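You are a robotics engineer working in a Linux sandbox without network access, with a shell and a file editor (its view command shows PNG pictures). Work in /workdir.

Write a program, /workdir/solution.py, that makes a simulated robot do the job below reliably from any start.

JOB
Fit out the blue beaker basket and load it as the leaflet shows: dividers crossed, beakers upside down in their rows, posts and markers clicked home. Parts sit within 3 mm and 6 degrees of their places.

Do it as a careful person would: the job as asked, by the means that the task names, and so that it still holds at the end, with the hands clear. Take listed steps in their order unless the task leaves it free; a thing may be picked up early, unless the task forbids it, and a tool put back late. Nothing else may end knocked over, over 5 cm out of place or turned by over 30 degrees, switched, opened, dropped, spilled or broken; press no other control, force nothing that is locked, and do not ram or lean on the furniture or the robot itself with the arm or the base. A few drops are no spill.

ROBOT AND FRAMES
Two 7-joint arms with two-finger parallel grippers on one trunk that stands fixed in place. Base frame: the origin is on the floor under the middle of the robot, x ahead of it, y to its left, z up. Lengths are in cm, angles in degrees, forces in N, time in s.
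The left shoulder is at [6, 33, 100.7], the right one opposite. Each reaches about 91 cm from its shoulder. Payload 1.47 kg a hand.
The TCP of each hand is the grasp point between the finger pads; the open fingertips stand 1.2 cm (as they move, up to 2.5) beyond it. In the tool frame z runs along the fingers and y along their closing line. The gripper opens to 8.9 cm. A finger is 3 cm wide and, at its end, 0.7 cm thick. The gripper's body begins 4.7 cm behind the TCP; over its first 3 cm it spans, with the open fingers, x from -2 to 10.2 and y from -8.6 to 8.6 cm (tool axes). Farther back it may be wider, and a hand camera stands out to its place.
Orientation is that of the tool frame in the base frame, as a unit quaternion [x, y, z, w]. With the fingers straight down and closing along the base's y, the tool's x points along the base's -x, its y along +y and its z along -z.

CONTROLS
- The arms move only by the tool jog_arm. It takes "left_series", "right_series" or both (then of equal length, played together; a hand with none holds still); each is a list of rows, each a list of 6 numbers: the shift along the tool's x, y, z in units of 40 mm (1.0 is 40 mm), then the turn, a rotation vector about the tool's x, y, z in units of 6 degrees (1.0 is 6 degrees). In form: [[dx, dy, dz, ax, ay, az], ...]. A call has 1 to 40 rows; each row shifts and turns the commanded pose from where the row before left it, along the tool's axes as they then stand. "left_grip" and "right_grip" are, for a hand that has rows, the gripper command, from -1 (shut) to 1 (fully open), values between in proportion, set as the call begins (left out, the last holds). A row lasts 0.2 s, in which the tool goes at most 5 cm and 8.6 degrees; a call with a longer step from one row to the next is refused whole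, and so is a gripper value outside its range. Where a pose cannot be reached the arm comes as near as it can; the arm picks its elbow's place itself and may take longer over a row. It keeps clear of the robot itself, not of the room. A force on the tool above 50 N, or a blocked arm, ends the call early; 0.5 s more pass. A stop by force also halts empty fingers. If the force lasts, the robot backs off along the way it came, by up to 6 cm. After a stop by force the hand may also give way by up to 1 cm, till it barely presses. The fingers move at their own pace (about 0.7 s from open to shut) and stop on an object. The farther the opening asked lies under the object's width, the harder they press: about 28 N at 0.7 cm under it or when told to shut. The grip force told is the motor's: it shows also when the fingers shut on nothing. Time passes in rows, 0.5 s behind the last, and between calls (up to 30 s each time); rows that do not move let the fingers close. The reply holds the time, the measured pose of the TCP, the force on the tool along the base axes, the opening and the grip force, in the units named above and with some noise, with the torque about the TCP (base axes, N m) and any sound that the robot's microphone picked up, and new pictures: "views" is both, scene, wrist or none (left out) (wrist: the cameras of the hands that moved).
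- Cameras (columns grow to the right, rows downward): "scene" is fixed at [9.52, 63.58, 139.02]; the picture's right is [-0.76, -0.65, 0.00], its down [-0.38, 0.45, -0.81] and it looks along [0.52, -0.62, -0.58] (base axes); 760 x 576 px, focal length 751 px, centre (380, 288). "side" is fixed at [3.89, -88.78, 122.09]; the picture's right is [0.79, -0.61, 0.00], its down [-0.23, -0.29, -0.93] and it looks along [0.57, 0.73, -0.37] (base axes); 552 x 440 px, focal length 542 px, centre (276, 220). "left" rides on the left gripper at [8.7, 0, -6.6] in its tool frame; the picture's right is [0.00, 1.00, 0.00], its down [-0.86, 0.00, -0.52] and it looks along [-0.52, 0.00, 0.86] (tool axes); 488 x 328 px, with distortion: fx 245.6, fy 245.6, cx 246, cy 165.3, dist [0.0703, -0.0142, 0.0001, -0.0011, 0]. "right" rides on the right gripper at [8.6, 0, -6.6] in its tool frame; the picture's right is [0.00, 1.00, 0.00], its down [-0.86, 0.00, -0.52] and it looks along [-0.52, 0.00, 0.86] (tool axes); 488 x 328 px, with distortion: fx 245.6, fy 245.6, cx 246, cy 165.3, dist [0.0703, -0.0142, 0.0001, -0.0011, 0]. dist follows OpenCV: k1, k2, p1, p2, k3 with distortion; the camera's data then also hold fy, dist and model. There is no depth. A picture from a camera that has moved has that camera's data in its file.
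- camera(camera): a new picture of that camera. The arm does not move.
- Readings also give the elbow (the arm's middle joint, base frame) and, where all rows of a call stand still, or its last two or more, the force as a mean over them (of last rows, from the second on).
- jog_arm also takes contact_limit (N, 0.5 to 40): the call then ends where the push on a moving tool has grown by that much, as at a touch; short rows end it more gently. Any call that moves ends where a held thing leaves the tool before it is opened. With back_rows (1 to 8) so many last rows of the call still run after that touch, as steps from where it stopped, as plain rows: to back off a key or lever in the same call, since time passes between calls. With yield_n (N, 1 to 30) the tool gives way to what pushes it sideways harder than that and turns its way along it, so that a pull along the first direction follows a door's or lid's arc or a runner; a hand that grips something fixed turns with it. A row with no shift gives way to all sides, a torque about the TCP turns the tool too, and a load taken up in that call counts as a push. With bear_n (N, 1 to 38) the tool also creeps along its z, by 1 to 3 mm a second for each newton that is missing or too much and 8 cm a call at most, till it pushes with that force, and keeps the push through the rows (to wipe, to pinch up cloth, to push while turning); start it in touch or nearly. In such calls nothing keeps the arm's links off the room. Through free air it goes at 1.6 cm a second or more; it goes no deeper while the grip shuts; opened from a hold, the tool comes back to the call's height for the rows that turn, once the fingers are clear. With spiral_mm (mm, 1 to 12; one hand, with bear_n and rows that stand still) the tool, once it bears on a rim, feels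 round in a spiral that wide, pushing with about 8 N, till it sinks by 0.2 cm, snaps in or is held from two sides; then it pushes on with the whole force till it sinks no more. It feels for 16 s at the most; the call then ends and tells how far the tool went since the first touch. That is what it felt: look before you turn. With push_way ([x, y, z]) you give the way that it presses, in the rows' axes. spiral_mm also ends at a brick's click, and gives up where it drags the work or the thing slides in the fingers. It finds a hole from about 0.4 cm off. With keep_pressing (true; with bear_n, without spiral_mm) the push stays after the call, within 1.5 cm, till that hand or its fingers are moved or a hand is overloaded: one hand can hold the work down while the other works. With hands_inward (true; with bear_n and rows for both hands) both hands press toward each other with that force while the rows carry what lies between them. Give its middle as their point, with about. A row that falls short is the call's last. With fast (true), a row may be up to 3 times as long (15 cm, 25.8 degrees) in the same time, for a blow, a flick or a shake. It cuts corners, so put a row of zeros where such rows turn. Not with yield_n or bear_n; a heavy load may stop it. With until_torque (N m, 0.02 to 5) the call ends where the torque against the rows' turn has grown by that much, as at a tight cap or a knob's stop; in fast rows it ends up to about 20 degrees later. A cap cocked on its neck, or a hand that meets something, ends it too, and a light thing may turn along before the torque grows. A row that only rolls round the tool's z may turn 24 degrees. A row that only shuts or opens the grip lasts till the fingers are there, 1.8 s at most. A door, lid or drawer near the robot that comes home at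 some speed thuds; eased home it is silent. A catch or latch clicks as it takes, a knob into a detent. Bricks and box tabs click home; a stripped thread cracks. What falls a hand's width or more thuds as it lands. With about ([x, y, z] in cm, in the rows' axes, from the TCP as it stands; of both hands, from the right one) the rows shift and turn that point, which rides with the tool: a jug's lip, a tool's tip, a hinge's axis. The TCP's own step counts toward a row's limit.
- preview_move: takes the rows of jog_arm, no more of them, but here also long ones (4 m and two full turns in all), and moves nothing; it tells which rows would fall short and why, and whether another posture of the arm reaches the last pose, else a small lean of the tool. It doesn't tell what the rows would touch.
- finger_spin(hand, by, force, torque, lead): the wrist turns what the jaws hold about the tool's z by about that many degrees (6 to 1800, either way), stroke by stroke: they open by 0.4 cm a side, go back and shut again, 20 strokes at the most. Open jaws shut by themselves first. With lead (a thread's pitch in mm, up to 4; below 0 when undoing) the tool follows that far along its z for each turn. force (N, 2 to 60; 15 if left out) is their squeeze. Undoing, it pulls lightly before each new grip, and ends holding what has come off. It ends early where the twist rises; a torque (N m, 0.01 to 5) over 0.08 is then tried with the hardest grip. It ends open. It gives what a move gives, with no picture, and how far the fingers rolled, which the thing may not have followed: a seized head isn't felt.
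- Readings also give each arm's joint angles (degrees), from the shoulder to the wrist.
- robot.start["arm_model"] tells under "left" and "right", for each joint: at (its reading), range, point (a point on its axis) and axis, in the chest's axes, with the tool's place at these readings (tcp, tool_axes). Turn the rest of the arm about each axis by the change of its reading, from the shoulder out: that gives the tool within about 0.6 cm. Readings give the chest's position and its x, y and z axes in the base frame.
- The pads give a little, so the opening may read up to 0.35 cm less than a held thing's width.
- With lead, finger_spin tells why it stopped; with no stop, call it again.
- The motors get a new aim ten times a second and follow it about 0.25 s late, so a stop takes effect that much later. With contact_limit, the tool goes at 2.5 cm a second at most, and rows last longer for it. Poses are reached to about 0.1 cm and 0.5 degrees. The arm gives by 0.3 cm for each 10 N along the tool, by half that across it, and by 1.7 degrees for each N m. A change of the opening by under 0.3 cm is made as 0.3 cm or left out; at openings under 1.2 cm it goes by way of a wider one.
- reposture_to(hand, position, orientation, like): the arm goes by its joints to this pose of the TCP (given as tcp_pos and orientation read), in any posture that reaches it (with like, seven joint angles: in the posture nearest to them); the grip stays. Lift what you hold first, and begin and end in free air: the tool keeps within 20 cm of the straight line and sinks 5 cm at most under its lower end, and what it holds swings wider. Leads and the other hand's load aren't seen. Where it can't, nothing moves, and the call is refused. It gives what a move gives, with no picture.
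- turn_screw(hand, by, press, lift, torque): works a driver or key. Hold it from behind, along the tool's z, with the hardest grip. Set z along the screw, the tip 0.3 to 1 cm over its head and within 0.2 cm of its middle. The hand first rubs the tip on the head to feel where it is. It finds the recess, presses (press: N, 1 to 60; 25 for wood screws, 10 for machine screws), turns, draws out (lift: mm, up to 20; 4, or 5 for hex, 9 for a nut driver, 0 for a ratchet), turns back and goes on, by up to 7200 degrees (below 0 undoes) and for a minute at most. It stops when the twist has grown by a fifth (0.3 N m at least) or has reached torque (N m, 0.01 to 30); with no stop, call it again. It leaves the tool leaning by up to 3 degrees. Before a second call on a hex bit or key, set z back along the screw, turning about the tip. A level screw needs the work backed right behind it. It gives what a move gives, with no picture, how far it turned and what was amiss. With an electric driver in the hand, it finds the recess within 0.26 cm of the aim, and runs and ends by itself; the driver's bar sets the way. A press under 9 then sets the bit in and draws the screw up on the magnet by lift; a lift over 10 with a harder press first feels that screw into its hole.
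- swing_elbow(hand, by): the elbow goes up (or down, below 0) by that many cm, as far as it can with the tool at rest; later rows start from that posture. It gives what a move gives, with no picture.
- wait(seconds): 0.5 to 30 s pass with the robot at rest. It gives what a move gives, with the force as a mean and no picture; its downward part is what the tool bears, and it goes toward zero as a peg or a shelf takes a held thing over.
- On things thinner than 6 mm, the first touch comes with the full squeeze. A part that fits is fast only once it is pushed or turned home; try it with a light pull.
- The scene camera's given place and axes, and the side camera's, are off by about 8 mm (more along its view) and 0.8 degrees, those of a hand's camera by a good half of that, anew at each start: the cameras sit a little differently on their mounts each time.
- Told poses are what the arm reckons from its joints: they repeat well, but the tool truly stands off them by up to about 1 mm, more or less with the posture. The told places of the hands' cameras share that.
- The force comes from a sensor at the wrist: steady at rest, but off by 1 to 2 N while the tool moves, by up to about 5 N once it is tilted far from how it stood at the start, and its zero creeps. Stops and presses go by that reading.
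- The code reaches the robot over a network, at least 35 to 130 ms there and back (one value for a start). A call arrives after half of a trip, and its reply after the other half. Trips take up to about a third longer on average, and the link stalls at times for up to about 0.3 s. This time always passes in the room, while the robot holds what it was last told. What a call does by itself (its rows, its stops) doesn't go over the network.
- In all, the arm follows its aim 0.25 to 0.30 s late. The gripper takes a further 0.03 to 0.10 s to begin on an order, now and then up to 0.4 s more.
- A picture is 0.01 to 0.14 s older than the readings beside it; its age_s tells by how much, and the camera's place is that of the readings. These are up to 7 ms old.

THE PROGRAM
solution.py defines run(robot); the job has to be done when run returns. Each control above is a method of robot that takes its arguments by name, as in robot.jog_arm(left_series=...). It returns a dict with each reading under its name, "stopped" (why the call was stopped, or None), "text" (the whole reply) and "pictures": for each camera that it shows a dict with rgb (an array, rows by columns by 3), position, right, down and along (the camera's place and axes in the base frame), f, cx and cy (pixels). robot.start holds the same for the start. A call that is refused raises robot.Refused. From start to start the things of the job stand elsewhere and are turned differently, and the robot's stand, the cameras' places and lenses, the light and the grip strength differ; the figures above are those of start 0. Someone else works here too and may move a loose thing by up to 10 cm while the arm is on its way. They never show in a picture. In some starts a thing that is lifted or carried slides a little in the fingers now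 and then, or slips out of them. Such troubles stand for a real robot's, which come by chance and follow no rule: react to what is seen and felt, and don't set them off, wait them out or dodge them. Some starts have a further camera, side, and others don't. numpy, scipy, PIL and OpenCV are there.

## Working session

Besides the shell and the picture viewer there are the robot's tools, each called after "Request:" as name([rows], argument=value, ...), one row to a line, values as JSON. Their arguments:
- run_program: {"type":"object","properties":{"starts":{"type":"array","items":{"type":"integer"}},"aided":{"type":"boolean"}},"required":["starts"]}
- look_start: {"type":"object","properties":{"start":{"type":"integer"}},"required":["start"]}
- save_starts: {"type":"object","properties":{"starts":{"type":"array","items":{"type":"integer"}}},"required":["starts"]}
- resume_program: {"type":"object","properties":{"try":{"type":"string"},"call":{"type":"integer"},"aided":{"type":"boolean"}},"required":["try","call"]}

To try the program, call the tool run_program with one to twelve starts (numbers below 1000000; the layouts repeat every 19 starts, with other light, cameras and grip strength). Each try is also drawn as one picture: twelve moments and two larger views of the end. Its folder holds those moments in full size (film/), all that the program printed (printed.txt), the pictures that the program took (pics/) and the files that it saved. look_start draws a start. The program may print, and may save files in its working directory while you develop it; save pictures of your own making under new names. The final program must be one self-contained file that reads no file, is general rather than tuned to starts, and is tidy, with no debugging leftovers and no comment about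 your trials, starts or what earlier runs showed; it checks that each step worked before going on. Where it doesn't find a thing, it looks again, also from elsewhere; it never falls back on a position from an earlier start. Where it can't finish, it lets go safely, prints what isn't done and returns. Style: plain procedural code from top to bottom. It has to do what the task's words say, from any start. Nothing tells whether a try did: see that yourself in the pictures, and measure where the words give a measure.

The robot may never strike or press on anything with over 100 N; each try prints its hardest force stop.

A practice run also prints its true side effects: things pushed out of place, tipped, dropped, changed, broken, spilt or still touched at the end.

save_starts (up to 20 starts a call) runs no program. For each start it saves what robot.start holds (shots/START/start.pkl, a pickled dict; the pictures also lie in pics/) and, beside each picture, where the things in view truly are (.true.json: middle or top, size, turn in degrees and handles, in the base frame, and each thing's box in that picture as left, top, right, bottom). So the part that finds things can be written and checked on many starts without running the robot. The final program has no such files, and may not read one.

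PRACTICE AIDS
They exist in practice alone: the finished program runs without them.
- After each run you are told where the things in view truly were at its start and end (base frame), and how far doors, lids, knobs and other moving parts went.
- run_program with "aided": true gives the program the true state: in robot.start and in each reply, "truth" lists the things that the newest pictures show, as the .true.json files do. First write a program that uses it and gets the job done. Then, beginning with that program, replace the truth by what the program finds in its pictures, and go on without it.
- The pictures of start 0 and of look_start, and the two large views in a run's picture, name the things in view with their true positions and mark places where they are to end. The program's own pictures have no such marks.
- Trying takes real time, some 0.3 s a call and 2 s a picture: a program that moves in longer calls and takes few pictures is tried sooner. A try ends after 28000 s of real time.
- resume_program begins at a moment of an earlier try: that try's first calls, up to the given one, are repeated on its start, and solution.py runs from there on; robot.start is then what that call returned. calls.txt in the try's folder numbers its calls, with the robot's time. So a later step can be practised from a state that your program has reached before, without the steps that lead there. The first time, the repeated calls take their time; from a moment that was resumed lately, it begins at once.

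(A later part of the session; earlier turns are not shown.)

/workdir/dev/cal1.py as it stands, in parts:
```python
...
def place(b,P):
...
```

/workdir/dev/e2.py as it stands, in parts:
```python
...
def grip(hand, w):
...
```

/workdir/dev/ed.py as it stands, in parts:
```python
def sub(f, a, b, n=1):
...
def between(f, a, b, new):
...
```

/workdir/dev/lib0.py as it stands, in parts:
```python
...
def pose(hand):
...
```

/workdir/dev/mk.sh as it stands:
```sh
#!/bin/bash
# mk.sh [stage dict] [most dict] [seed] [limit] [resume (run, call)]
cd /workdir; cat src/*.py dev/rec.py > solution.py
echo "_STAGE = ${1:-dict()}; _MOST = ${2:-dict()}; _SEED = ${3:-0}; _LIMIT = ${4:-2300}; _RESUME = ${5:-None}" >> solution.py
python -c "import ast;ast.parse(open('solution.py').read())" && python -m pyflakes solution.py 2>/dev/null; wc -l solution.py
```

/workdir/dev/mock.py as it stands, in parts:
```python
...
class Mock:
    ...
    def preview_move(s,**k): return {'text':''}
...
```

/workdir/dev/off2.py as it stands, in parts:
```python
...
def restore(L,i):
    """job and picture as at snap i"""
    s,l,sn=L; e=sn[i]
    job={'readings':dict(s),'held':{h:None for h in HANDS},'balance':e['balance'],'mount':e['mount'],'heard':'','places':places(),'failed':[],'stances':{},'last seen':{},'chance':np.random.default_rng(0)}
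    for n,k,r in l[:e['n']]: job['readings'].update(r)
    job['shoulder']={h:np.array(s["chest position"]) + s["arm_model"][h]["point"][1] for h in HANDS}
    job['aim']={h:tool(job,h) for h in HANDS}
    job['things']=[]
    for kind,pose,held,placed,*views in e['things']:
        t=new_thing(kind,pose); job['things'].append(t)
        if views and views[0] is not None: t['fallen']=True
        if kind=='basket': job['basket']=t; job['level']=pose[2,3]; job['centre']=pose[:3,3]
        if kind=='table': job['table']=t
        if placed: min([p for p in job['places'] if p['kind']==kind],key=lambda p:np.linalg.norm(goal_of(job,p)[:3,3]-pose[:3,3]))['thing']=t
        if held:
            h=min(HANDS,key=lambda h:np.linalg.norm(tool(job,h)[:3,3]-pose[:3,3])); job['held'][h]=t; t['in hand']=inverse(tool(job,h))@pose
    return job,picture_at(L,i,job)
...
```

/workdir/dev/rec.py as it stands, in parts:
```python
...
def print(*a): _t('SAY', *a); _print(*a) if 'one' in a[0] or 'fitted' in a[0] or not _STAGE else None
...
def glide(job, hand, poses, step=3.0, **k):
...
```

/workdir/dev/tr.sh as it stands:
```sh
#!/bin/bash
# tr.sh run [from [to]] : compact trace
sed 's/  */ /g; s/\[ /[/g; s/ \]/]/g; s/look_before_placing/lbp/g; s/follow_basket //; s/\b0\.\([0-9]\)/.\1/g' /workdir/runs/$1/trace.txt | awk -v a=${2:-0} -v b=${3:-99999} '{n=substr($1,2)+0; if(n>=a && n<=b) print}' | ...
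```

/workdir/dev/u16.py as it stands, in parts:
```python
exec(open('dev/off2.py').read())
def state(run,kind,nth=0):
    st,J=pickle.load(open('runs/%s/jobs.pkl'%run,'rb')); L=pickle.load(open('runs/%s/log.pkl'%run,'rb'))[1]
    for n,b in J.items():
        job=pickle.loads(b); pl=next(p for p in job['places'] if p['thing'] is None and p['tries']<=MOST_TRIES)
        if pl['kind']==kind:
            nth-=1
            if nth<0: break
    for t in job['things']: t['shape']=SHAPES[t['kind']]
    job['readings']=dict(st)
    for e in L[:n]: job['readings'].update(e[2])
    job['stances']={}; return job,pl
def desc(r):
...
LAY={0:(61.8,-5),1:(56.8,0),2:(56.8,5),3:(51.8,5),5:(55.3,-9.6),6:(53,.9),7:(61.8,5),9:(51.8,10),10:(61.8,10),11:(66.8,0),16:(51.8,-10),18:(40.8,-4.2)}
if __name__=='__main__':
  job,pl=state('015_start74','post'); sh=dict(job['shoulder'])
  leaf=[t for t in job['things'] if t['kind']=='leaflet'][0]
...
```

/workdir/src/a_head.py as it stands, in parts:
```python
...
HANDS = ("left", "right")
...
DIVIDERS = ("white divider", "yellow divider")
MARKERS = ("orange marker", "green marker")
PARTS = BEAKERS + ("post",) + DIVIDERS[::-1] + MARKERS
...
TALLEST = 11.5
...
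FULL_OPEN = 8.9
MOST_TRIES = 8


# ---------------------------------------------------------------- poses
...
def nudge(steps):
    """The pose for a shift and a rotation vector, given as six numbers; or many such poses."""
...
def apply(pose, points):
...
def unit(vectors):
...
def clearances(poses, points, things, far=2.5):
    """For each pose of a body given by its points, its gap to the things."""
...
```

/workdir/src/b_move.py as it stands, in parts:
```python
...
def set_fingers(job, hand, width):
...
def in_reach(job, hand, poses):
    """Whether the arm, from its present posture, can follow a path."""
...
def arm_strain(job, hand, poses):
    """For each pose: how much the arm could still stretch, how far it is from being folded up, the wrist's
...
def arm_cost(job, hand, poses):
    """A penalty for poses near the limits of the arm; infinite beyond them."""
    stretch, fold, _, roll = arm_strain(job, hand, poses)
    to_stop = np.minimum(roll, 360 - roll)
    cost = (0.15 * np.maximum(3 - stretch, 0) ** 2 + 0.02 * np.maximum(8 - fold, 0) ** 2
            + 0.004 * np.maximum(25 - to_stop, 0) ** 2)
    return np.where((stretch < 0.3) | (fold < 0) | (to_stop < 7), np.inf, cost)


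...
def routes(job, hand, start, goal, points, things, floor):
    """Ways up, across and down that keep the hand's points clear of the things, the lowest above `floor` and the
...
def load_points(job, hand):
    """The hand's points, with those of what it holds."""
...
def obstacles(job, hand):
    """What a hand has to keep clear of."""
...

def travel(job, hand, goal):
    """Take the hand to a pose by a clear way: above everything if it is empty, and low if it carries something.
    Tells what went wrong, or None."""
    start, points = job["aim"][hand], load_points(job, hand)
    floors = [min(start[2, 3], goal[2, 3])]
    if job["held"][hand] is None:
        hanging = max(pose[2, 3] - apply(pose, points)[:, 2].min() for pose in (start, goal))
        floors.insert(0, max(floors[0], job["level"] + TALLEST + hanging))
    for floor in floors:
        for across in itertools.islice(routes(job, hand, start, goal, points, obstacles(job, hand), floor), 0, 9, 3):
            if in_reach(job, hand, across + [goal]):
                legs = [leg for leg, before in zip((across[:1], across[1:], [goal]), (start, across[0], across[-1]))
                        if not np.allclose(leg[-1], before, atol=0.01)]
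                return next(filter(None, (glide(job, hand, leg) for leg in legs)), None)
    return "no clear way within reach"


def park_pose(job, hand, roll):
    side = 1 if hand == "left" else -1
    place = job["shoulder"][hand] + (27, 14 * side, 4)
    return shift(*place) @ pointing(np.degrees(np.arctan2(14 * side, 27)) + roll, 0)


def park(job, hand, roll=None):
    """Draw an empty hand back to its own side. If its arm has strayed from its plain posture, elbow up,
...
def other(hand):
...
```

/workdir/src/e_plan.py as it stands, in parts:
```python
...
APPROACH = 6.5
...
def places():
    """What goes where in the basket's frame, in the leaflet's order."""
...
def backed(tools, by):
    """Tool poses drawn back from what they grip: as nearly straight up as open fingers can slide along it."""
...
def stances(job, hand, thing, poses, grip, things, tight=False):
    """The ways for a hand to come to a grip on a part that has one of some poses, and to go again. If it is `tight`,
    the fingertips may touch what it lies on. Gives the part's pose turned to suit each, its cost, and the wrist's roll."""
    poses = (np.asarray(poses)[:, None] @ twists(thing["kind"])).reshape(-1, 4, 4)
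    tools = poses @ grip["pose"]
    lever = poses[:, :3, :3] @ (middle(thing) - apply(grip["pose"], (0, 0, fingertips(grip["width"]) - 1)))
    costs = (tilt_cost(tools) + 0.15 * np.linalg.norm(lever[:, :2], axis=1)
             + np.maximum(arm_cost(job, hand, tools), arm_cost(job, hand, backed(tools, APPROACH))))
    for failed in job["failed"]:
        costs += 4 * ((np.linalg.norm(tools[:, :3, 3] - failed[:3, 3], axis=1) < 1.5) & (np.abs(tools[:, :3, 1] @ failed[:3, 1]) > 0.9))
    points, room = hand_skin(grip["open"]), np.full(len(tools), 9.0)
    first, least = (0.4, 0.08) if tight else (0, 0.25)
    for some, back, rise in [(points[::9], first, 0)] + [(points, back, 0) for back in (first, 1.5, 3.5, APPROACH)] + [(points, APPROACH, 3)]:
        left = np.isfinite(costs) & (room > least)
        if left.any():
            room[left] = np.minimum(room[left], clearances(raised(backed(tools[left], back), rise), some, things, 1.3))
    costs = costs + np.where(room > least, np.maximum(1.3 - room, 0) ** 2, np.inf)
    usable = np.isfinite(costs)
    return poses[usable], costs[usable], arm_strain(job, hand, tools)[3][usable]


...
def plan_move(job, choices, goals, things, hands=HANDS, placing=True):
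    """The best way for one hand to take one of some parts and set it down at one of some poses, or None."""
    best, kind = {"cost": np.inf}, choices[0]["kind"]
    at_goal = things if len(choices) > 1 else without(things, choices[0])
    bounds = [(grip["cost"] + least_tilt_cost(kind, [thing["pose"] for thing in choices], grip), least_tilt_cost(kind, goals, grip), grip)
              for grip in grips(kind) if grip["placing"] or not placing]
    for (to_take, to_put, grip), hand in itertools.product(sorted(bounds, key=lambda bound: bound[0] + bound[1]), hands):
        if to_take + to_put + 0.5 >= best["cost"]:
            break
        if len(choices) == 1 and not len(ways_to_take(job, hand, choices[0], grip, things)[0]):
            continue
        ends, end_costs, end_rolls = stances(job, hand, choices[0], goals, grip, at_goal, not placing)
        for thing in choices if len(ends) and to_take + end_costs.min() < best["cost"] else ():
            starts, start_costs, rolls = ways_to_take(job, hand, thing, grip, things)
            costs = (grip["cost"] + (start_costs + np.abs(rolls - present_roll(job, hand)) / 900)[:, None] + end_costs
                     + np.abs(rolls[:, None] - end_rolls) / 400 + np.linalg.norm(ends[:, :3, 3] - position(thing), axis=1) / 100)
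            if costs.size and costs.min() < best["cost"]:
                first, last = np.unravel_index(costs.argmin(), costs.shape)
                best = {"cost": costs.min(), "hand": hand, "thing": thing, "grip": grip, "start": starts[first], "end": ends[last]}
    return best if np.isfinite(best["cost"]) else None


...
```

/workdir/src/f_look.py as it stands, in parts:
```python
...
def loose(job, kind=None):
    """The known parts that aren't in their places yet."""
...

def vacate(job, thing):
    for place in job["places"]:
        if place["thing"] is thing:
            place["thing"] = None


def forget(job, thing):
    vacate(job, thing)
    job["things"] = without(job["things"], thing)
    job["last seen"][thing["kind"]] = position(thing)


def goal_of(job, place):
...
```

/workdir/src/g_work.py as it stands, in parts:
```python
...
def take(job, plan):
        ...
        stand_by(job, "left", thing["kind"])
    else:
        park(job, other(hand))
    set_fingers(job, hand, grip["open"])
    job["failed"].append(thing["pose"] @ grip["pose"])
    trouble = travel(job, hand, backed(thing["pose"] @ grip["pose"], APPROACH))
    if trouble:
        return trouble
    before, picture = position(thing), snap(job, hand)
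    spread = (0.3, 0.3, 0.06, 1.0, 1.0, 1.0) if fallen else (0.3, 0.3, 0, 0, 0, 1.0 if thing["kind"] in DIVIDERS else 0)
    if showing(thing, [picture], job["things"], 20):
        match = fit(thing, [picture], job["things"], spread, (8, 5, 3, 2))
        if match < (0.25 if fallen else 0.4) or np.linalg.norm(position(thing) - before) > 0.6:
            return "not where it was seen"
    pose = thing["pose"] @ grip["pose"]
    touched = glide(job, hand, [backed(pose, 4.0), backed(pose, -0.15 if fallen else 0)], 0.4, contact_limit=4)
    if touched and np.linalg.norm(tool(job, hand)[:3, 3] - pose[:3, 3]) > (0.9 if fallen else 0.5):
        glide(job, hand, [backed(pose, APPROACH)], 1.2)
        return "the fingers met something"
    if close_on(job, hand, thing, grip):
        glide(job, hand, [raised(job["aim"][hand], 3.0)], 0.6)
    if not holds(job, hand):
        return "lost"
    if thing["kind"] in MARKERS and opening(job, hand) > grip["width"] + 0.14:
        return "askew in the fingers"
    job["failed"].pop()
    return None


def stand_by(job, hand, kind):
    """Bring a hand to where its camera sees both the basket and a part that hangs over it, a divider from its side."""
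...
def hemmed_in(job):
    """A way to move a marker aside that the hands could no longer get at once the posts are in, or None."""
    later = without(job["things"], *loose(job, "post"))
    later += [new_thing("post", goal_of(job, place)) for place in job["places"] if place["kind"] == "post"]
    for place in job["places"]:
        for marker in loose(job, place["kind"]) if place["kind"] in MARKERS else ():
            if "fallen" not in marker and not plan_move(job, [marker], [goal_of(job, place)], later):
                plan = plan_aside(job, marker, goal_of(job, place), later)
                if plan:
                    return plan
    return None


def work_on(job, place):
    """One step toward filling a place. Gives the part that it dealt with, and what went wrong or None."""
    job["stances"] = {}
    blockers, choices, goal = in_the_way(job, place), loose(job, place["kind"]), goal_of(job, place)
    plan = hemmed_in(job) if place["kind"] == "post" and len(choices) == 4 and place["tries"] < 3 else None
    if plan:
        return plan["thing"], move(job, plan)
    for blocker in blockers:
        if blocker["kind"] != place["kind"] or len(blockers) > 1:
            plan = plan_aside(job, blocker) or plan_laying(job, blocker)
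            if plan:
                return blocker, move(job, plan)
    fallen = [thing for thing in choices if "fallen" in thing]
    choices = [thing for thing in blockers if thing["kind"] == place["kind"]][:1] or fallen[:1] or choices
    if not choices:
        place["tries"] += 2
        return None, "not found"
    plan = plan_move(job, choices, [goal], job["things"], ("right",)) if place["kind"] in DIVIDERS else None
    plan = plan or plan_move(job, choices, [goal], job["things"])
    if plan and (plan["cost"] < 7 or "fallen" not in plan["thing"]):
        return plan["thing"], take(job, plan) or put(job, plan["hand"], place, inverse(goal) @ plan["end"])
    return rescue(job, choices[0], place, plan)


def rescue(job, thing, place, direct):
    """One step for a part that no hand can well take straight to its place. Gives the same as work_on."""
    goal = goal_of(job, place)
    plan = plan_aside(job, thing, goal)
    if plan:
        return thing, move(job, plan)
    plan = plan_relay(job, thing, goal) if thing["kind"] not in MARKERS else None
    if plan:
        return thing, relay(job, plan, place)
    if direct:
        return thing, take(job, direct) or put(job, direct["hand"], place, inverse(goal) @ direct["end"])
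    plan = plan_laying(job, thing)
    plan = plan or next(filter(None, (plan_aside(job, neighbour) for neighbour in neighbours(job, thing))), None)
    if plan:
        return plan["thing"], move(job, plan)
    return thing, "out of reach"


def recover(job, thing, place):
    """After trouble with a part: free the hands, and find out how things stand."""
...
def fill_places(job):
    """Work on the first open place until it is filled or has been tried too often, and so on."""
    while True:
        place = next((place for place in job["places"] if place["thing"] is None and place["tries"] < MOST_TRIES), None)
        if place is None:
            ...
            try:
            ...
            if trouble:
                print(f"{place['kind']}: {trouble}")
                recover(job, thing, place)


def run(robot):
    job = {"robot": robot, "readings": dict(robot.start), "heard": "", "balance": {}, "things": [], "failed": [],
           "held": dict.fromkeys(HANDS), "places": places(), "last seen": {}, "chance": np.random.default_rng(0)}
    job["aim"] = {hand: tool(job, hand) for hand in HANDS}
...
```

```bash
cd /workdir; python - <<'E'
exec(open('dev/ed.py').read())
between('b','def travel(job, hand, goal):','def park_pose','''def way_out(job, hand, pose, points, things):
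    """Where the hand is close to something, a pose with more room a short straight way off, best of all upward."""
    room = clearances([pose], points, things)[0]
    if room > 1.3:
        return pose
    ways = unit(np.array([(0, 0, 1)] + [(np.cos(a), np.sin(a), up) for up in (1, 0) for a in np.arange(12) * np.pi / 6]))
    poses = nudge(np.c_[ways, 0 * ways][:, None] * np.arange(1, 7)[:, None]) @ pose
    rooms = clearances(poses.reshape(-1, 4, 4), points, things, 1.5).reshape(len(ways), -1)
    usable = np.minimum.accumulate((rooms > room - 0.05) & (arm_strain(job, hand, poses.reshape(-1, 4, 4))[0].reshape(rooms.shape) > 0.2), 1)
    rooms = np.maximum.accumulate(np.where(usable, rooms, room), 1)
    best = (rooms.sum(1) + ways[:, 2]).argmax()
    return poses[best, rooms[best].argmax()] if rooms[best].max() > room + 0.2 else pose


def travel(job, hand, goal):
    """Take the hand to a pose by a clear way: above everything if it is empty, and low if it carries something.
    Tells what went wrong, or None."""
    start, points, things = job["aim"][hand], load_points(job, hand), obstacles(job, hand)
    far = np.linalg.norm(goal[:3, 3] - start[:3, 3]) > 3
    first, last = (way_out(job, hand, pose, points, things) if far else pose for pose in (start, goal))
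    floors = [min(first[2, 3], last[2, 3])]
    if job["held"][hand] is None:
        hanging = max(pose[2, 3] - apply(pose, points)[:, 2].min() for pose in (start, goal))
        floors.insert(0, max(floors[0], job["level"] + TALLEST + hanging))
    for floor in floors:
        for across in itertools.islice(routes(job, hand, first, last, points, things, floor), 0, 9, 3):
            if in_reach(job, hand, [first, *across, last, goal]):
                legs = zip(([first], across[:1], across[1:], [last], [goal]), (start, first, across[0], across[-1], last))
                legs = [leg for leg, before in legs if not np.allclose(leg[-1], before, atol=0.01)]
                return next(filter(None, (glide(job, hand, leg) for leg in legs)), None)
    return NO_WAY


''')
sub('a','MOST_TRIES = 8\n','MOST_TRIES = 8\nNO_WAY = "no clear way within reach"\n')
sub('b','''    to_stop = np.minimum(roll, 360 - roll)
    cost = (0.15 * np.maximum(3 - stretch, 0) ** 2 + 0.02 * np.maximum(8 - fold, 0) ** 2
            + 0.004 * np.maximum(25 - to_stop, 0) ** 2)
''','''    to_stop = np.minimum(roll, 360 - roll)
    to_other_arm = np.linalg.norm(np.asarray(poses)[:, :2, 3] - job["shoulder"][other(hand)][:2], axis=1)
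    cost = (0.15 * np.maximum(3 - stretch, 0) ** 2 + 0.02 * np.maximum(8 - fold, 0) ** 2
            + 0.004 * np.maximum(25 - to_stop, 0) ** 2 + 0.05 * np.maximum(27 - to_other_arm, 0) ** 2)
''')
sub('e','''    for failed in job["failed"]:
        costs += 4 * ((np.linalg.norm(tools[:, :3, 3] - failed[:3, 3], axis=1) < 1.5) & (np.abs(tools[:, :3, 1] @ failed[:3, 1]) > 0.9))
''','''    for failed in job["failed"][hand]:
        distances = np.linalg.norm(tools[:, :3, 3] - failed[:3, 3], axis=1)
        costs += (distances < 4) + 3 * ((distances < 1.5) & (np.abs(tools[:, :3, 1] @ failed[:3, 1]) > 0.9))
''')
between('g','''    vacate(job, thing)
    if thing["kind"] in DIVIDERS and hand == "right"''','''    before, picture =''','''    vacate(job, thing)
    watched = thing["kind"] in DIVIDERS and hand == "right" and not fallen
    if not watched:
        park(job, other(hand))
    set_fingers(job, hand, grip["open"])
    job["failed"][hand].append(thing["pose"] @ grip["pose"])
    trouble = travel(job, hand, backed(thing["pose"] @ grip["pose"], APPROACH))
    if trouble or not in_reach(job, hand, [thing["pose"] @ grip["pose"]]):
        return trouble or NO_WAY
    if watched:
        stand_by(job, "left", thing["kind"])
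''')
sub('g','''    job["failed"].pop()''','''    job["failed"][hand].pop()''')
sub('g','''"things": [], "failed": [],
           "held": dict.fromkeys(HANDS), "places": places(), "last seen": {}, "chance": np.random.default_rng(0)}''','''"things": [], "places": places(),
           "held": dict.fromkeys(HANDS), "failed": {hand: [] for hand in HANDS}, "last seen": {}, "chance": np.random.default_rng(0)}''')
sub('g','''            if "fallen" not in marker and not plan_move(job, [marker], [goal_of(job, place)], later):
''','''            direct = plan_move(job, [marker], [goal_of(job, place)], later)
            if not direct or direct["cost"] > 6:
''')
sub('g','''                print(f"{place['kind']}: {trouble}")
                recover(job, thing, place)
''','''                print(f"{place['kind']}: {trouble}")
            if trouble and (trouble != NO_WAY or any(job["held"].values())):
                recover(job, thing, place)
''')
sub('g','''    return thing, "out of reach"''','''    place["tries"] += 2
    return thing, "out of reach"''')
sub('dev/off2.py',"'failed':[]","'failed':{h:[] for h in HANDS}")
sub('dev/u16.py',"job['stances']={}; return","job['stances']={}; job['failed']={h:[] for h in HANDS}; return")
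E
cat dev/m1.py | head -30; cat > dev/u17.py <<'E'
src=open('dev/u16.py').read(); exec(src[:src.index("if __name__")])
job,pl=state('015_start74','post'); t0=time.time()
p=hemmed_in(job); print(desc(p),p['end'][:3,3],time.time()-t0)
job,pl=state('015_start75','orange marker')
m=loose(job,'orange marker')[0]; g=goal_of(job,pl)
print(desc(plan_move(job,[m],[g],job['things'])))
E
python dev/u17.py
```

```text
exec(open('dev/mock.py').read())
for run in ('010_start19','010_start37','011_start45'):
    L=runlog(run)
    for i,e in enumerate(L[2]):
        if e['who']!='take': continue
        job,p=restore(L,i); job['robot']=Mock(job)
        place=next(q for q in job['places'] if q['thing'] is None)
        if not loose(job,place['kind']): continue
        t0=time.time()
        plan=plan_move(job,loose(job,place['kind']),[goal_of(job,place)],job['things'],(p['camera'],))
        if not plan: print(run,i,'no plan'); continue
        h=plan['hand']; th=plan['thing']; th['pose']=plan['start']; g=plan['grip']
        park(job,other(h)); set_fingers(job,h,g['open']); a=travel(job,h,backed(th['pose']@g['pose'],APPROACH)); glide(job,h,[th['pose']@g['pose']])
        close_on(job,h,th,g); set_fingers(job,h,g['width']); glide(job,h,[raised(job['aim'][h],3)]); job['robot'].path=[]; r0=job['robot'].rows
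        b=carry(job,h,raised(plan['end'],HOVER[family(th['kind'])])); P=np.array(job['robot'].path or [position(th)])
        ins=apply(inverse(job['table']['pose']),P)
        print(run,i,th['kind'],a,b,'rows',job['robot'].rows-r0,'inset %.1f..%.1f min %.1f  zmax %.1f'%(ins[0,0],ins[-1,0],ins[:,0].min(),ins[:,2].max()-HEIGHT[th['kind']]/2),'t %.1f'%(time.time()-t0))
l tilt 30->30 yaw -50->-38 cost 3.2(0.2) [75.86 16.05 74.39] 11.746988773345947
l tilt 15->15 yaw 170->0 cost 4.5(1.0)
```

```bash
cd /workdir; sed -i "s/for run in ('010_start19','010_start37','011_start45')/for run in ('015_start74',)/" dev/m1.py; timeout 560 python dev/m1.py 2>&1 | tail -22 | cut -c1-200; dev/mk.sh
```

```text
015_start74 11 white divider None None rows 19 inset 15.0..25.9 min 15.0  zmax 7.7 t 0.3
015_start74 14 white divider None None rows 19 inset 7.0..17.9 min 7.0  zmax 7.7 t 0.1
015_start74 17 yellow divider None None rows 20 inset 19.0..21.9 min 14.7  zmax 8.7 t 0.3
015_start74 20 yellow divider None None rows 21 inset 11.0..21.8 min 11.0  zmax 10.7 t 0.2
015_start74 32 yellow divider None None rows 23 inset 10.8..21.9 min 10.8  zmax 7.7 t 0.1
015_start74 37 red beaker None None rows 19 inset 35.9..30.1 min 30.1  zmax 7.4 t 0.3
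015_start74 40 red beaker None None rows 19 inset 26.3..30.2 min 26.3  zmax 9.4 t 0.2
015_start74 43 red beaker None None rows 21 inset 16.7..30.1 min 16.7  zmax 10.4 t 0.1
015_start74 46 white beaker None None rows 19 inset 17.4..22.1 min 17.4  zmax 7.5 t 0.3
015_start74 49 white beaker None None rows 19 inset 26.0..22.1 min 22.1  zmax 9.4 t 0.4
015_start74 52 white beaker None None rows 20 inset 35.2..22.1 min 22.1  zmax 9.4 t 0.5
015_start74 55 steel beaker None None rows 21 inset 26.6..14.1 min 14.1  zmax 10.4 t 0.7
015_start74 58 steel beaker None None rows 19 inset 17.1..14.1 min 14.1  zmax 7.4 t 0.5
015_start74 61 steel beaker None None rows 22 inset 35.2..14.0 min 14.0  zmax 11.1 t 1.1
015_start74 64 post None None rows 23 inset 7.4..35.3 min 7.4  zmax 11.6 t 0.8
015_start74 66 post None None rows 17 inset 7.4..35.3 min 7.4  zmax 6.0 t 0.2
015_start74 68 post None None rows 27 inset 7.3..8.9 min 7.3  zmax 7.6 t 0.1
015_start74 71 post None None rows 17 inset 7.3..9.1 min 7.3  zmax 6.0 t 0.1
015_start74 73 orange marker None None rows 37 inset 3.3..8.2 min 3.3  zmax 11.5 t 3.6
015_start74 204 red beaker None None rows 3 inset 33.1..32.2 min 32.2  zmax 7.5 t 0.1
015_start74 207 white beaker None None rows 3 inset 23.3..24.1 min 23.3  zmax 7.5 t 0.5
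2159 solution.py
```

```bash
cd /workdir; python - <<'E'
exec(open('dev/ed.py').read())
sub('e','np.abs(rolls[:, None] - end_rolls) / 400','np.abs(rolls[:, None] - end_rolls) / 200')
E
dev/mk.sh
```

```text
2159 solution.py
```

Request:
run_program(starts=[93,94,57,87,64,67], aided=true)

```text
start 93: the program ran to its end; ended at 1800 s after 939 calls; force stops 0; side effects: none; picture: runs/016_start93/film.png
truly, at the start (base frame, cm): beaker basket middle [61.8, -5.0, 76.2], turned -90.0 degrees; yellow divider middle [59.2, -40.9, 77.3], turned -90.0 degrees; white divider middle [55.2, -40.9, 77.3], turned -90.0 degrees; yellow divider middle [51.2, -40.9, 77.3], turned -90.0 degrees; white divider middle [47.2, -40.9, 77.3], turned -90.0 degrees; red beaker middle [66.6, 23.8, 79.2], turned 92.0 degrees; red beaker middle [57.1, 32.0, 79.2], turned 92.0 degrees; red beaker middle [76.1, 15.6, 79.2], turned 92.0 degrees; white beaker middle [57.7, 15.0, 78.7], turned 92.0 degrees; white beaker middle [75.5, 32.6, 78.7], turned 92.0 degrees; white beaker middle [66.3, 32.3, 78.7], turned 92.0 degrees; steel beaker middle [75.8, 24.1, 78.2], turned 92.0 degrees; steel beaker middle [66.9, 15.3, 78.2], turned 92.0 degrees; steel beaker middle [57.4, 23.5, 78.2], turned 92.0 degrees; stacking post middle [47.7, 34.5, 79.1], turned 90.0 degrees; stacking post middle [47.7, 30.3, 79.1], turned 90.0 degrees
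truly, at the end (base frame, cm): beaker basket middle [62.4, -5.2, 76.2], turned -90.0 degrees; yellow divider middle [62.7, -9.2, 77.2], turned 0.0 degrees; white divider middle [66.7, -5.2, 77.2], turned -90.0 degrees; yellow divider middle [62.6, -1.2, 77.2], turned 0.0 degrees; white divider middle [58.7, -5.2, 77.2], turned -90.0 degrees; red beaker middle [70.7, -5.1, 79.3], turned 73.0 degrees; red beaker middle [70.7, 2.9, 79.3], turned 63.0 degrees; red beaker middle [70.8, -13.1, 79.3], turned 73.0 degrees; white beaker middle [62.8, -13.2, 78.8], turned 75.0 degrees; white beaker middle [62.6, 2.9, 78.8], turned 63.0 degrees; white beaker middle [62.7, -5.1, 78.8], turned 63.0 degrees; steel beaker middle [54.6, 2.8, 78.3], turned 72.0 degrees; steel beaker middle [54.6, -13.2, 78.3], turned 63.0 degrees; steel beaker middle [54.6, -5.1, 78.3], turned 62.0 degrees; stacking post middle [75.8, 8.0, 80.5], turned 100.0 degrees; stacking post middle [49.5, 7.9, 80.5], turned 60.0 degrees
post: the fingers met something
post: the fingers met something
post: no clear way within reach
green marker: out of reach
green marker: out of reach
green marker: out of reach
Not done: green marker
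err mm 0001211112111-1-1
cpu 171 real 2023 pics 164

start 94: the program ran to its end; ended at 893 s after 565 calls; force stops 0; side effects: none; picture: runs/016_start94/film.png
truly, at the start (base frame, cm): beaker basket middle [40.8, -4.2, 76.2], turned -90.0 degrees; yellow divider middle [40.8, -39.5, 77.3], turned -84.0 degrees; white divider middle [36.8, -39.9, 77.3], turned -84.0 degrees; yellow divider middle [32.8, -40.3, 77.3], turned -84.0 degrees; white divider middle [28.8, -40.7, 77.3], turned -84.0 degrees; red beaker middle [49.5, 24.4, 79.2], turned 90.0 degrees; red beaker middle [40.3, 32.9, 79.2], turned 90.0 degrees; red beaker middle [58.7, 15.9, 79.2], turned 90.0 degrees; white beaker middle [40.3, 15.9, 78.7], turned 90.0 degrees; white beaker middle [58.7, 32.9, 78.7], turned 90.0 degrees; white beaker middle [49.5, 32.9, 78.7], turned 90.0 degrees; steel beaker middle [58.7, 24.4, 78.2], turned 90.0 degrees; steel beaker middle [49.5, 15.9, 78.2], turned 90.0 degrees; steel beaker middle [40.3, 24.4, 78.2], turned 90.0 degrees; stacking post middle [27.7, 34.5, 79.1], turned 90.0 degrees; stacking post middle [27.7, 30.3, 79.1], turned 90.0 degrees
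truly, at the end (base frame, cm): beaker basket middle [41.0, -4.4, 76.2], turned -90.0 degrees; yellow divider middle [41.3, -8.5, 77.2], turned 0.0 degrees; white divider middle [45.3, -4.4, 77.2], turned -90.0 degrees; yellow divider middle [41.3, -0.4, 77.2], turned 0.0 degrees; white divider middle [37.3, -4.5, 77.2], turned -90.0 degrees; red beaker middle [49.3, -12.4, 79.3], turned 51.0 degrees; red beaker middle [49.3, -4.3, 79.3], turned 51.0 degrees; red beaker middle [49.2, 3.6, 79.3], turned 69.0 degrees; white beaker middle [41.3, -12.5, 78.8], turned 60.0 degrees; white beaker middle [41.1, 3.6, 78.8], turned 51.0 degrees; white beaker middle [41.3, -4.6, 78.8], turned 41.0 degrees; steel beaker middle [33.2, 3.5, 78.3], turned 50.0 degrees; steel beaker middle [33.3, -12.5, 78.3], turned 80.0 degrees; steel beaker middle [33.3, -4.5, 78.3], turned 52.0 degrees; stacking post middle [54.5, -17.5, 80.5], turned 111.0 degrees; stacking post middle [28.1, 8.6, 80.5], turned 51.0 degrees
red beaker: not where it was seen
The basket is fitted out and loaded.
err mm 11111221230121--2
cpu 56 real 1058 pics 79

start 57: the program ran to its end; ended at 2081 s after 1125 calls; force stops 0; side effects: none; picture: runs/016_start57/film.png
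truly, at the start (base frame, cm): beaker basket middle [61.8, -5.0, 76.2], turned -90.0 degrees; yellow divider middle [57.8, -38.5, 77.3], turned -85.0 degrees; white divider middle [53.9, -38.9, 77.3], turned -85.0 degrees; yellow divider middle [49.9, -39.2, 77.3], turned -85.0 degrees; white divider middle [45.9, -39.6, 77.3], turned -85.0 degrees; red beaker middle [66.9, 24.0, 79.2], turned 90.0 degrees; red beaker middle [57.7, 32.5, 79.2], turned 90.0 degrees; red beaker middle [76.0, 15.4, 79.2], turned 90.0 degrees; white beaker middle [57.6, 15.5, 78.7], turned 90.0 degrees; white beaker middle [76.1, 32.4, 78.7], turned 90.0 degrees; white beaker middle [66.9, 32.5, 78.7], turned 90.0 degrees; steel beaker middle [76.1, 23.9, 78.2], turned 90.0 degrees; steel beaker middle [66.8, 15.5, 78.2], turned 90.0 degrees; steel beaker middle [57.7, 24.0, 78.2], turned 90.0 degrees; stacking post middle [47.5, 35.2, 79.1], turned 85.0 degrees; stacking post middle [47.1, 31.0, 79.1], turned 85.0 degrees
truly, at the end (base frame, cm): beaker basket middle [62.0, -5.1, 76.2], turned -89.0 degrees; yellow divider middle [62.4, -9.0, 77.2], turned 1.0 degrees; white divider middle [66.3, -5.0, 77.2], turned -89.0 degrees; yellow divider middle [62.3, -1.1, 77.2], turned 1.0 degrees; white divider middle [58.3, -5.1, 77.2], turned -90.0 degrees; red beaker middle [70.4, -4.9, 79.3], turned 70.0 degrees; red beaker middle [70.2, 3.1, 79.3], turned 61.0 degrees; red beaker middle [70.3, -12.9, 79.3], turned 70.0 degrees; white beaker middle [62.4, -13.0, 78.8], turned 71.0 degrees; white beaker middle [62.1, 3.1, 78.8], turned 61.0 degrees; white beaker middle [62.3, -4.9, 78.8], turned 60.0 degrees; steel beaker middle [54.0, 2.9, 78.3], turned 60.0 degrees; steel beaker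 middle [54.2, -13.1, 78.3], turned 60.0 degrees; steel beaker middle [54.3, -5.1, 78.3], turned 60.0 degrees; stacking post middle [75.3, 8.2, 80.5], turned 97.0 degrees; stacking post middle [44.4, 32.1, 79.1], turned 87.0 degrees
post: no clear way within reach
post: no clear way within reach
post: no clear way within reach
post: no clear way within reach
post: no clear way within reach
post: no clear way within reach
post: no clear way within reach
post: no clear way within reach
post: the fingers met something
post: not where it was seen
post: not where it was seen
post: lost
Not done: post
err mm 1110311222312-1--
cpu 191 real 2235 pics 195

start 87: the program ran to its end; ended at 944 s after 600 calls; force stops 0; side effects: none; picture: runs/016_start87/film.png
truly, at the start (base frame, cm): beaker basket middle [66.8, 0.0, 76.2], turned -90.0 degrees; yellow divider middle [63.4, -37.9, 77.3], turned -98.0 degrees; white divider middle [59.4, -37.3, 77.3], turned -98.0 degrees; yellow divider middle [55.5, -36.7, 77.3], turned -98.0 degrees; white divider middle [51.5, -36.2, 77.3], turned -98.0 degrees; red beaker middle [73.1, 28.5, 79.2], turned 90.0 degrees; red beaker middle [64.0, 37.1, 79.2], turned 90.0 degrees; red beaker middle [82.3, 20.0, 79.2], turned 90.0 degrees; white beaker middle [63.9, 20.1, 78.7], turned 90.0 degrees; white beaker middle [82.4, 37.0, 78.7], turned 90.0 degrees; white beaker middle [73.2, 37.0, 78.7], turned 90.0 degrees; steel beaker middle [82.3, 28.5, 78.2], turned 90.0 degrees; steel beaker middle [73.1, 20.0, 78.2], turned 90.0 degrees; steel beaker middle [63.9, 28.6, 78.2], turned 90.0 degrees; stacking post middle [52.7, 39.5, 79.1], turned 90.0 degrees; stacking post middle [52.7, 35.3, 79.1], turned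 90.0 degrees
truly, at the end (base frame, cm): beaker basket middle [66.9, -0.3, 76.2], turned -89.0 degrees; yellow divider middle [67.3, -4.3, 77.2], turned 1.0 degrees; white divider middle [71.2, -0.2, 77.2], turned -89.0 degrees; yellow divider middle [67.2, 3.7, 77.2], turned 1.0 degrees; white divider middle [63.3, -0.3, 77.2], turned -89.0 degrees; red beaker middle [75.4, -8.2, 79.3], turned 60.0 degrees; red beaker middle [75.2, -0.2, 79.3], turned 61.0 degrees; red beaker middle [75.0, 7.9, 79.3], turned 81.0 degrees; white beaker middle [67.3, -8.3, 78.8], turned 71.0 degrees; white beaker middle [67.1, 7.8, 78.8], turned 70.0 degrees; white beaker middle [67.3, -0.3, 78.8], turned 61.0 degrees; steel beaker middle [59.1, 7.6, 78.3], turned 70.0 degrees; steel beaker middle [59.2, -8.3, 78.3], turned 62.0 degrees; steel beaker middle [59.0, -0.3, 78.3], turned 61.0 degrees; stacking post middle [53.9, 12.7, 80.5], turned 61.0 degrees; stacking post middle [54.3, -13.6, 80.5], turned 41.0 degrees
white beaker: lost
The basket is fitted out and loaded.
err mm 1100112111220--11
cpu 62 real 1135 pics 85

start 64: the program ran to its end; ended at 777 s after 511 calls; force stops 0; side effects: none; picture: runs/016_start64/film.png
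truly, at the start (base frame, cm): beaker basket middle [61.8, 5.0, 76.2], turned -90.0 degrees; yellow divider middle [59.0, -31.0, 77.3], turned -89.0 degrees; white divider middle [55.0, -31.1, 77.3], turned -89.0 degrees; yellow divider middle [51.0, -31.2, 77.3], turned -89.0 degrees; white divider middle [47.0, -31.3, 77.3], turned -89.0 degrees; red beaker middle [68.4, 34.9, 79.2], turned 90.0 degrees; red beaker middle [59.1, 43.3, 79.2], turned 90.0 degrees; red beaker middle [77.6, 26.4, 79.2], turned 90.0 degrees; white beaker middle [59.2, 26.3, 78.7], turned 90.0 degrees; white beaker middle [77.5, 43.4, 78.7], turned 90.0 degrees; white beaker middle [68.3, 43.4, 78.7], turned 90.0 degrees; steel beaker middle [77.6, 34.9, 78.2], turned 90.0 degrees; steel beaker middle [68.4, 26.4, 78.2], turned 90.0 degrees; steel beaker middle [59.2, 34.8, 78.2], turned 90.0 degrees; stacking post middle [48.9, 43.6, 79.1], turned 89.0 degrees; stacking post middle [48.8, 39.4, 79.1], turned 89.0 degrees
truly, at the end (base frame, cm): beaker basket middle [62.0, 5.0, 76.2], turned -90.0 degrees; yellow divider middle [62.4, 0.9, 77.2], turned 0.0 degrees; white divider middle [66.3, 5.0, 77.2], turned -90.0 degrees; yellow divider middle [62.3, 9.0, 77.2], turned 0.0 degrees; white divider middle [58.4, 5.0, 77.2], turned -90.0 degrees; red beaker middle [70.4, 5.1, 79.3], turned 61.0 degrees; red beaker middle [70.4, 13.1, 79.3], turned 60.0 degrees; red beaker middle [70.4, -3.0, 79.3], turned 71.0 degrees; white beaker middle [62.3, -3.1, 78.8], turned 61.0 degrees; white beaker middle [62.3, 13.0, 78.8], turned 71.0 degrees; white beaker middle [62.4, 5.0, 78.8], turned 50.0 degrees; steel beaker middle [54.2, 13.0, 78.3], turned 71.0 degrees; steel beaker middle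 [54.3, -3.0, 78.3], turned 61.0 degrees; steel beaker middle [54.2, 5.0, 78.3], turned 61.0 degrees; stacking post middle [75.6, -8.1, 80.5], turned 50.0 degrees; stacking post middle [49.1, 18.1, 80.5], turned 59.0 degrees
The basket is fitted out and loaded.
err mm 00111111111111--1
cpu 50 real 969 pics 75

start 67: the program ran to its end; ended at 934 s after 577 calls; force stops 0; side effects: none; picture: runs/016_start67/film.png
truly, at the start (base frame, cm): beaker basket middle [61.8, 10.0, 76.2], turned -90.0 degrees; yellow divider middle [57.3, -19.5, 77.3], turned -82.0 degrees; white divider middle [53.3, -20.0, 77.3], turned -82.0 degrees; yellow divider middle [49.3, -20.6, 77.3], turned -82.0 degrees; white divider middle [45.4, -21.2, 77.3], turned -82.0 degrees; red beaker middle [67.6, 39.5, 79.2], turned 90.0 degrees; red beaker middle [58.4, 48.0, 79.2], turned 90.0 degrees; red beaker middle [76.8, 31.0, 79.2], turned 90.0 degrees; white beaker middle [58.4, 31.0, 78.7], turned 90.0 degrees; white beaker middle [76.8, 48.0, 78.7], turned 90.0 degrees; white beaker middle [67.6, 48.0, 78.7], turned 90.0 degrees; steel beaker middle [76.8, 39.5, 78.2], turned 90.0 degrees; steel beaker middle [67.6, 31.0, 78.2], turned 90.0 degrees; steel beaker middle [58.4, 39.5, 78.2], turned 90.0 degrees; stacking post middle [48.4, 50.2, 79.1], turned 89.0 degrees; stacking post middle [48.3, 46.0, 79.1], turned 89.0 degrees
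truly, at the end (base frame, cm): beaker basket middle [61.8, 10.1, 76.2], turned -90.0 degrees; yellow divider middle [62.1, 14.1, 77.2], turned 0.0 degrees; white divider middle [58.1, 10.1, 77.2], turned -90.0 degrees; yellow divider middle [62.1, 6.1, 77.2], turned 0.0 degrees; white divider middle [66.1, 10.1, 77.2], turned -90.0 degrees; red beaker middle [70.1, 2.1, 79.3], turned 61.0 degrees; red beaker middle [70.1, 10.2, 79.3], turned 50.0 degrees; red beaker middle [70.0, 18.2, 79.3], turned 80.0 degrees; white beaker middle [62.1, 2.1, 78.8], turned 60.0 degrees; white beaker middle [61.9, 18.2, 78.8], turned 60.0 degrees; white beaker middle [62.0, 10.1, 78.8], turned 48.0 degrees; steel beaker middle [54.0, 18.1, 78.3], turned 91.0 degrees; steel beaker middle [54.1, 2.0, 78.3], turned 61.0 degrees; steel beaker middle [54.0, 10.1, 78.3], turned 61.0 degrees; stacking post middle [75.3, -3.0, 80.5], turned 74.0 degrees; stacking post middle [48.9, 23.2, 80.5], turned 60.0 degrees
yellow divider: not where it was seen
white beaker: lost
The basket is fitted out and loaded.
err mm 00001211120001--1
cpu 61 real 1099 pics 85
```

```bash
cd /workdir; cat > dev/tq.sh <<'E'
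#!/bin/bash
/workdir/dev/tr.sh "$@" | sed 's/! preview_move.*hand would fall short.*(row [0-9]*: /PV /; s/; short by.*//' | awk '{k=$3 $4 $5 $6 $7 $8 $9; if($3=="PV" && k==p) next; p=k; print}' | grep -v " known \|  *pics\? " | cut -c1-170
E
chmod +x dev/tq.sh; dev/tq.sh 016_start57 | awk '/TAKE post/{f=1} f' | grep -v "glide click\|heard\|WORK\|fit basket" | head -100
```

```text
[370 576s] TAKE post right tilt 24->25 yaw -10->-70 w 1.9 cost 4.8(1.2) from [46.4 22.6 79.] to [75.3 -17.9 75.9]
[378 601s] fit take post q .80 [-.03 -.06 0. 0. 0. 0.] 
[380 606s] grip r 1.88 28.2
[381 608s] travel carry right no clear way within reach [74.97 -16.96 89.02]
[381 608s] TROUBLE put no clear way within reach
[381 608s] SAY post: no clear way within reach
[386 614s] glide lead r 3 STOP err [.01 -.05 2.52] F [-.5 0. -.1] w 1.88
[388 617s] FORGET recover post [46.5 22.6 80.5]
[421 684s] upright post 1 [46.4 22.7 74.5]
[421 684s] TAKE post right tilt 24->25 yaw -10->-69 w 1.9 cost 4.9(1.2) from [46.4 22.7 79.] to [75.4 -17.9 75.9]
[428 711s] fit take post q .79 [-.02 -.08 0. 0. 0. 0.] 
[430 716s] grip r 1.88 27.8
[431 718s] travel carry right no clear way within reach [75.03 -16.82 88.97]
[431 718s] TROUBLE put no clear way within reach
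[431 718s] SAY post: no clear way within reach
[436 724s] glide lead r 3 STOP err [.08 -.04 2.54] F [.4 .1 .3] w 1.88
[438 726s] FORGET recover post [46.3 22.7 80.5]
[469 791s] upright post 1 [46.5 22.6 74.5]
[469 791s] TAKE post right tilt 24->25 yaw -10->-69 w 1.9 cost 4.7(1.2) from [46.5 22.6 79.] to [75.4 -17.9 75.9]
[471 799s] glide <genexpr> l err [-.05 -.07 -.37] F [0. -.1 -.7] w 6.16
[476 808s] fit take post q .83 [.09 -.06 0. 0. 0. 0.] 
[478 813s] grip r 1.88 27.8
[479 816s] travel carry right no clear way within reach [74.97 -16.81 89.12]
[479 816s] TROUBLE put no clear way within reach
[479 816s] SAY post: no clear way within reach
[484 822s] glide lead r 3 STOP err [0. -.01 2.5] F [-.1 -.1 -.1] w 1.88
[486 824s] FORGET recover post [46.4 22.4 80.4]
[517 888s] upright post 1 [46.2 22.6 74.6]
[517 888s] TAKE post right tilt 24->24 yaw -10->-69 w 1.9 cost 4.8(1.2) from [46.2 22.6 79.1] to [75.4 -17.9 75.9]
[524 905s] fit take post q .82 [.2 -.12 0. 0. 0. 0.] 
[526 910s] grip r 1.88 27.8
[527 912s] travel carry right no clear way within reach [75.04 -16.82 88.99]
[527 912s] TROUBLE put no clear way within reach
[527 912s] SAY post: no clear way within reach
[532 918s] glide lead r 3 STOP err [.02 -.02 2.58] F [.3 .2 .4] w 1.88
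[534 920s] FORGET recover post [46.1 22.4 80.5]
[566 985s] upright post 1 [46.1 22.6 74.6]
[566 985s] TAKE post right tilt 24->24 yaw -10->-69 w 1.9 cost 4.8(1.2) from [46.1 22.6 79.1] to [75.4 -17.9 75.9]
[573 1000s] fit take post q .83 [.18 -.11 0. 0. 0. 0.] 
[575 1006s] grip r 1.88 27.4
[576 1007s] travel carry right no clear way within reach [74.92 -16.69 88.81]
[576 1007s] TROUBLE put no clear way within reach
[576 1007s] SAY post: no clear way within reach
[581 1013s] glide lead r 3 STOP err [-.11 .05 2.85] F [-.1 -.1 .6] w 1.88
[583 1015s] FORGET recover post [45.8 22.7 80.8]
[614 1077s] upright post 1
[614 1077s] .75 [49.6 23.2 76.6] [.99 .04 -.1] 
[614 1077s] .75 [49.6 23.2 76.6] [.99 .04 -.1] 
[614 1077s] .75 [49.6 23.2 76.6] [.99 .03 -.1] 
[630 1118s] .74 [49.6 23.2 76.7] [1. .03 -.09] 
[630 1118s] .74 [49.6 23.2 76.7] [1. .03 -.08] 
[630 1118s] .74 [49.6 23.2 76.7] [1. .03 -.08] 
[630 1118s] settled [49.62 23.2 76.69] [1. .03 -.09] 
[630 1118s] TAKE post left tilt 7->7 yaw -179->-179 w 1.9 cost 5.4(.3) from [49.6 23.2 76.7] to relay
[636 1129s] fit take post q .87 [-.01 .01 .02 -.02 .51 -.13] 
[638 1134s] grip l 1.88 28.1
[639 1136s] PASS False (np.float64(4.7), array([1.05, 0. , 4.43]), array([-0. , -1.43, 9.85]))
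[647 1149s] fit measure_in_hand post q .77 [.01 -0. -.02 .1 .8 .12] 
[649 1154s] grip r 1.88 28.2
[655 1166s] done hand_over None
[655 1166s] travel carry right no clear way within reach [74.89 -16.74 89.9]
[655 1166s] TROUBLE put no clear way within reach
[655 1166s] SAY post: no clear way within reach
[656 1168s] travel carry right no clear way within reach [55.03 24.72 79.32]
[657 1174s] glide lead r 3 STOP err [-.3 -.04 1.02] F [.9 -.1 0.] w 1.88
[659 1176s] FORGET recover post [55.6 25.5 77.5]
[686 1228s] upright post 1
[686 1228s] .75 [51.2 28.6 75.8] [-.69 -.72 -.08] 
[686 1228s] .74 [51.2 28.6 75.8] [-.69 -.72 -.07] 
[686 1228s] .74 [51.2 28.6 75.8] [-.69 -.72 -.08] 
[697 1257s] .74 [51.2 28.6 75.9] [-.69 -.72 -.07] 
[697 1257s] .74 [51.2 28.6 75.9] [-.69 -.72 -.07] 
[697 1257s] .74 [51.2 28.6 75.9] [-.69 -.72 -.07] 
[697 1257s] settled [51.2 28.59 75.87] [-.69 -.72 -.07] 
[697 1257s] TAKE post left tilt 10->10 yaw 46->46 w 1.9 cost 5.2(.9) from [51.2 28.6 75.9] to relay
[703 1272s] fit take post q .84 [.02 -.04 -0. .04 -.03 -.04] 
[705 1278s] grip l 1.88 28.0
[706 1279s] PASS False (np.float64(3.4), array([1.86, 0. , 2.31]), array([.95, -.55, 9.07]))
[716 1291s] fit measure_in_hand post q .86 [0. -.01 -.03 -.02 -2.23 -.02] 
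[718 1296s] grip r 1.88 27.3
[723 1304s] done hand_over None
[723 1304s] travel carry right no clear way within reach [75. -16.87 89.]
[723 1304s] TROUBLE put no clear way within reach
[723 1304s] SAY post: no clear way within reach
[728 1311s] glide lead r 3 STOP err [.13 .05 2.18] F [.8 -.8 0.] w 1.88
[730 1314s] FORGET recover post [51.5 28.6 76.8]
[758 1368s] upright post 1
[758 1368s] .72 [50.5 29.2 75.9] [-.68 -.73 -.07] 
[758 1368s] .72 [50.5 29.2 75.9] [-.68 -.73 -.07] 
[758 1368s] .71 [50.5 29.2 75.9] [-.68 -.73 -.06] 
[769 1396s] .70 [50.5 29.2 75.9] [-.68 -.73 -.06] 
[769 1396s] .70 [50.5 29.2 75.9] [-.68 -.73 -.06] 
[769 1396s] .70 [50.5 29.2 75.9] [-.68 -.73 -.06] 
[769 1396s] settled [50.54 29.22 75.92] [-.68 -.73 -.06] 
[769 1396s] TAKE post left tilt 11->11 yaw 47->47 w 1.9 cost 5.4(.9) from [50.5 29.2 75.9] to relay
[775 1411s] fit take post q .86 [-0. -.02 -0. .29 -.26 -.11] 
[776 1415s] glide take l 4 STOP err [-.01 -.18 .17] F [-.1 .7 .2] w 3.16
[777 1416s] grip l 1.88 28.2
[778 1418s] PASS False (np.float64(3.5), array([1.96, 0. , 2.42]), array([.95, -.55, 9.07]))
[788 1430s] fit measure_in_hand post q .84 [-.05 -0. .03 -.02 -2.93 -.04] 
```

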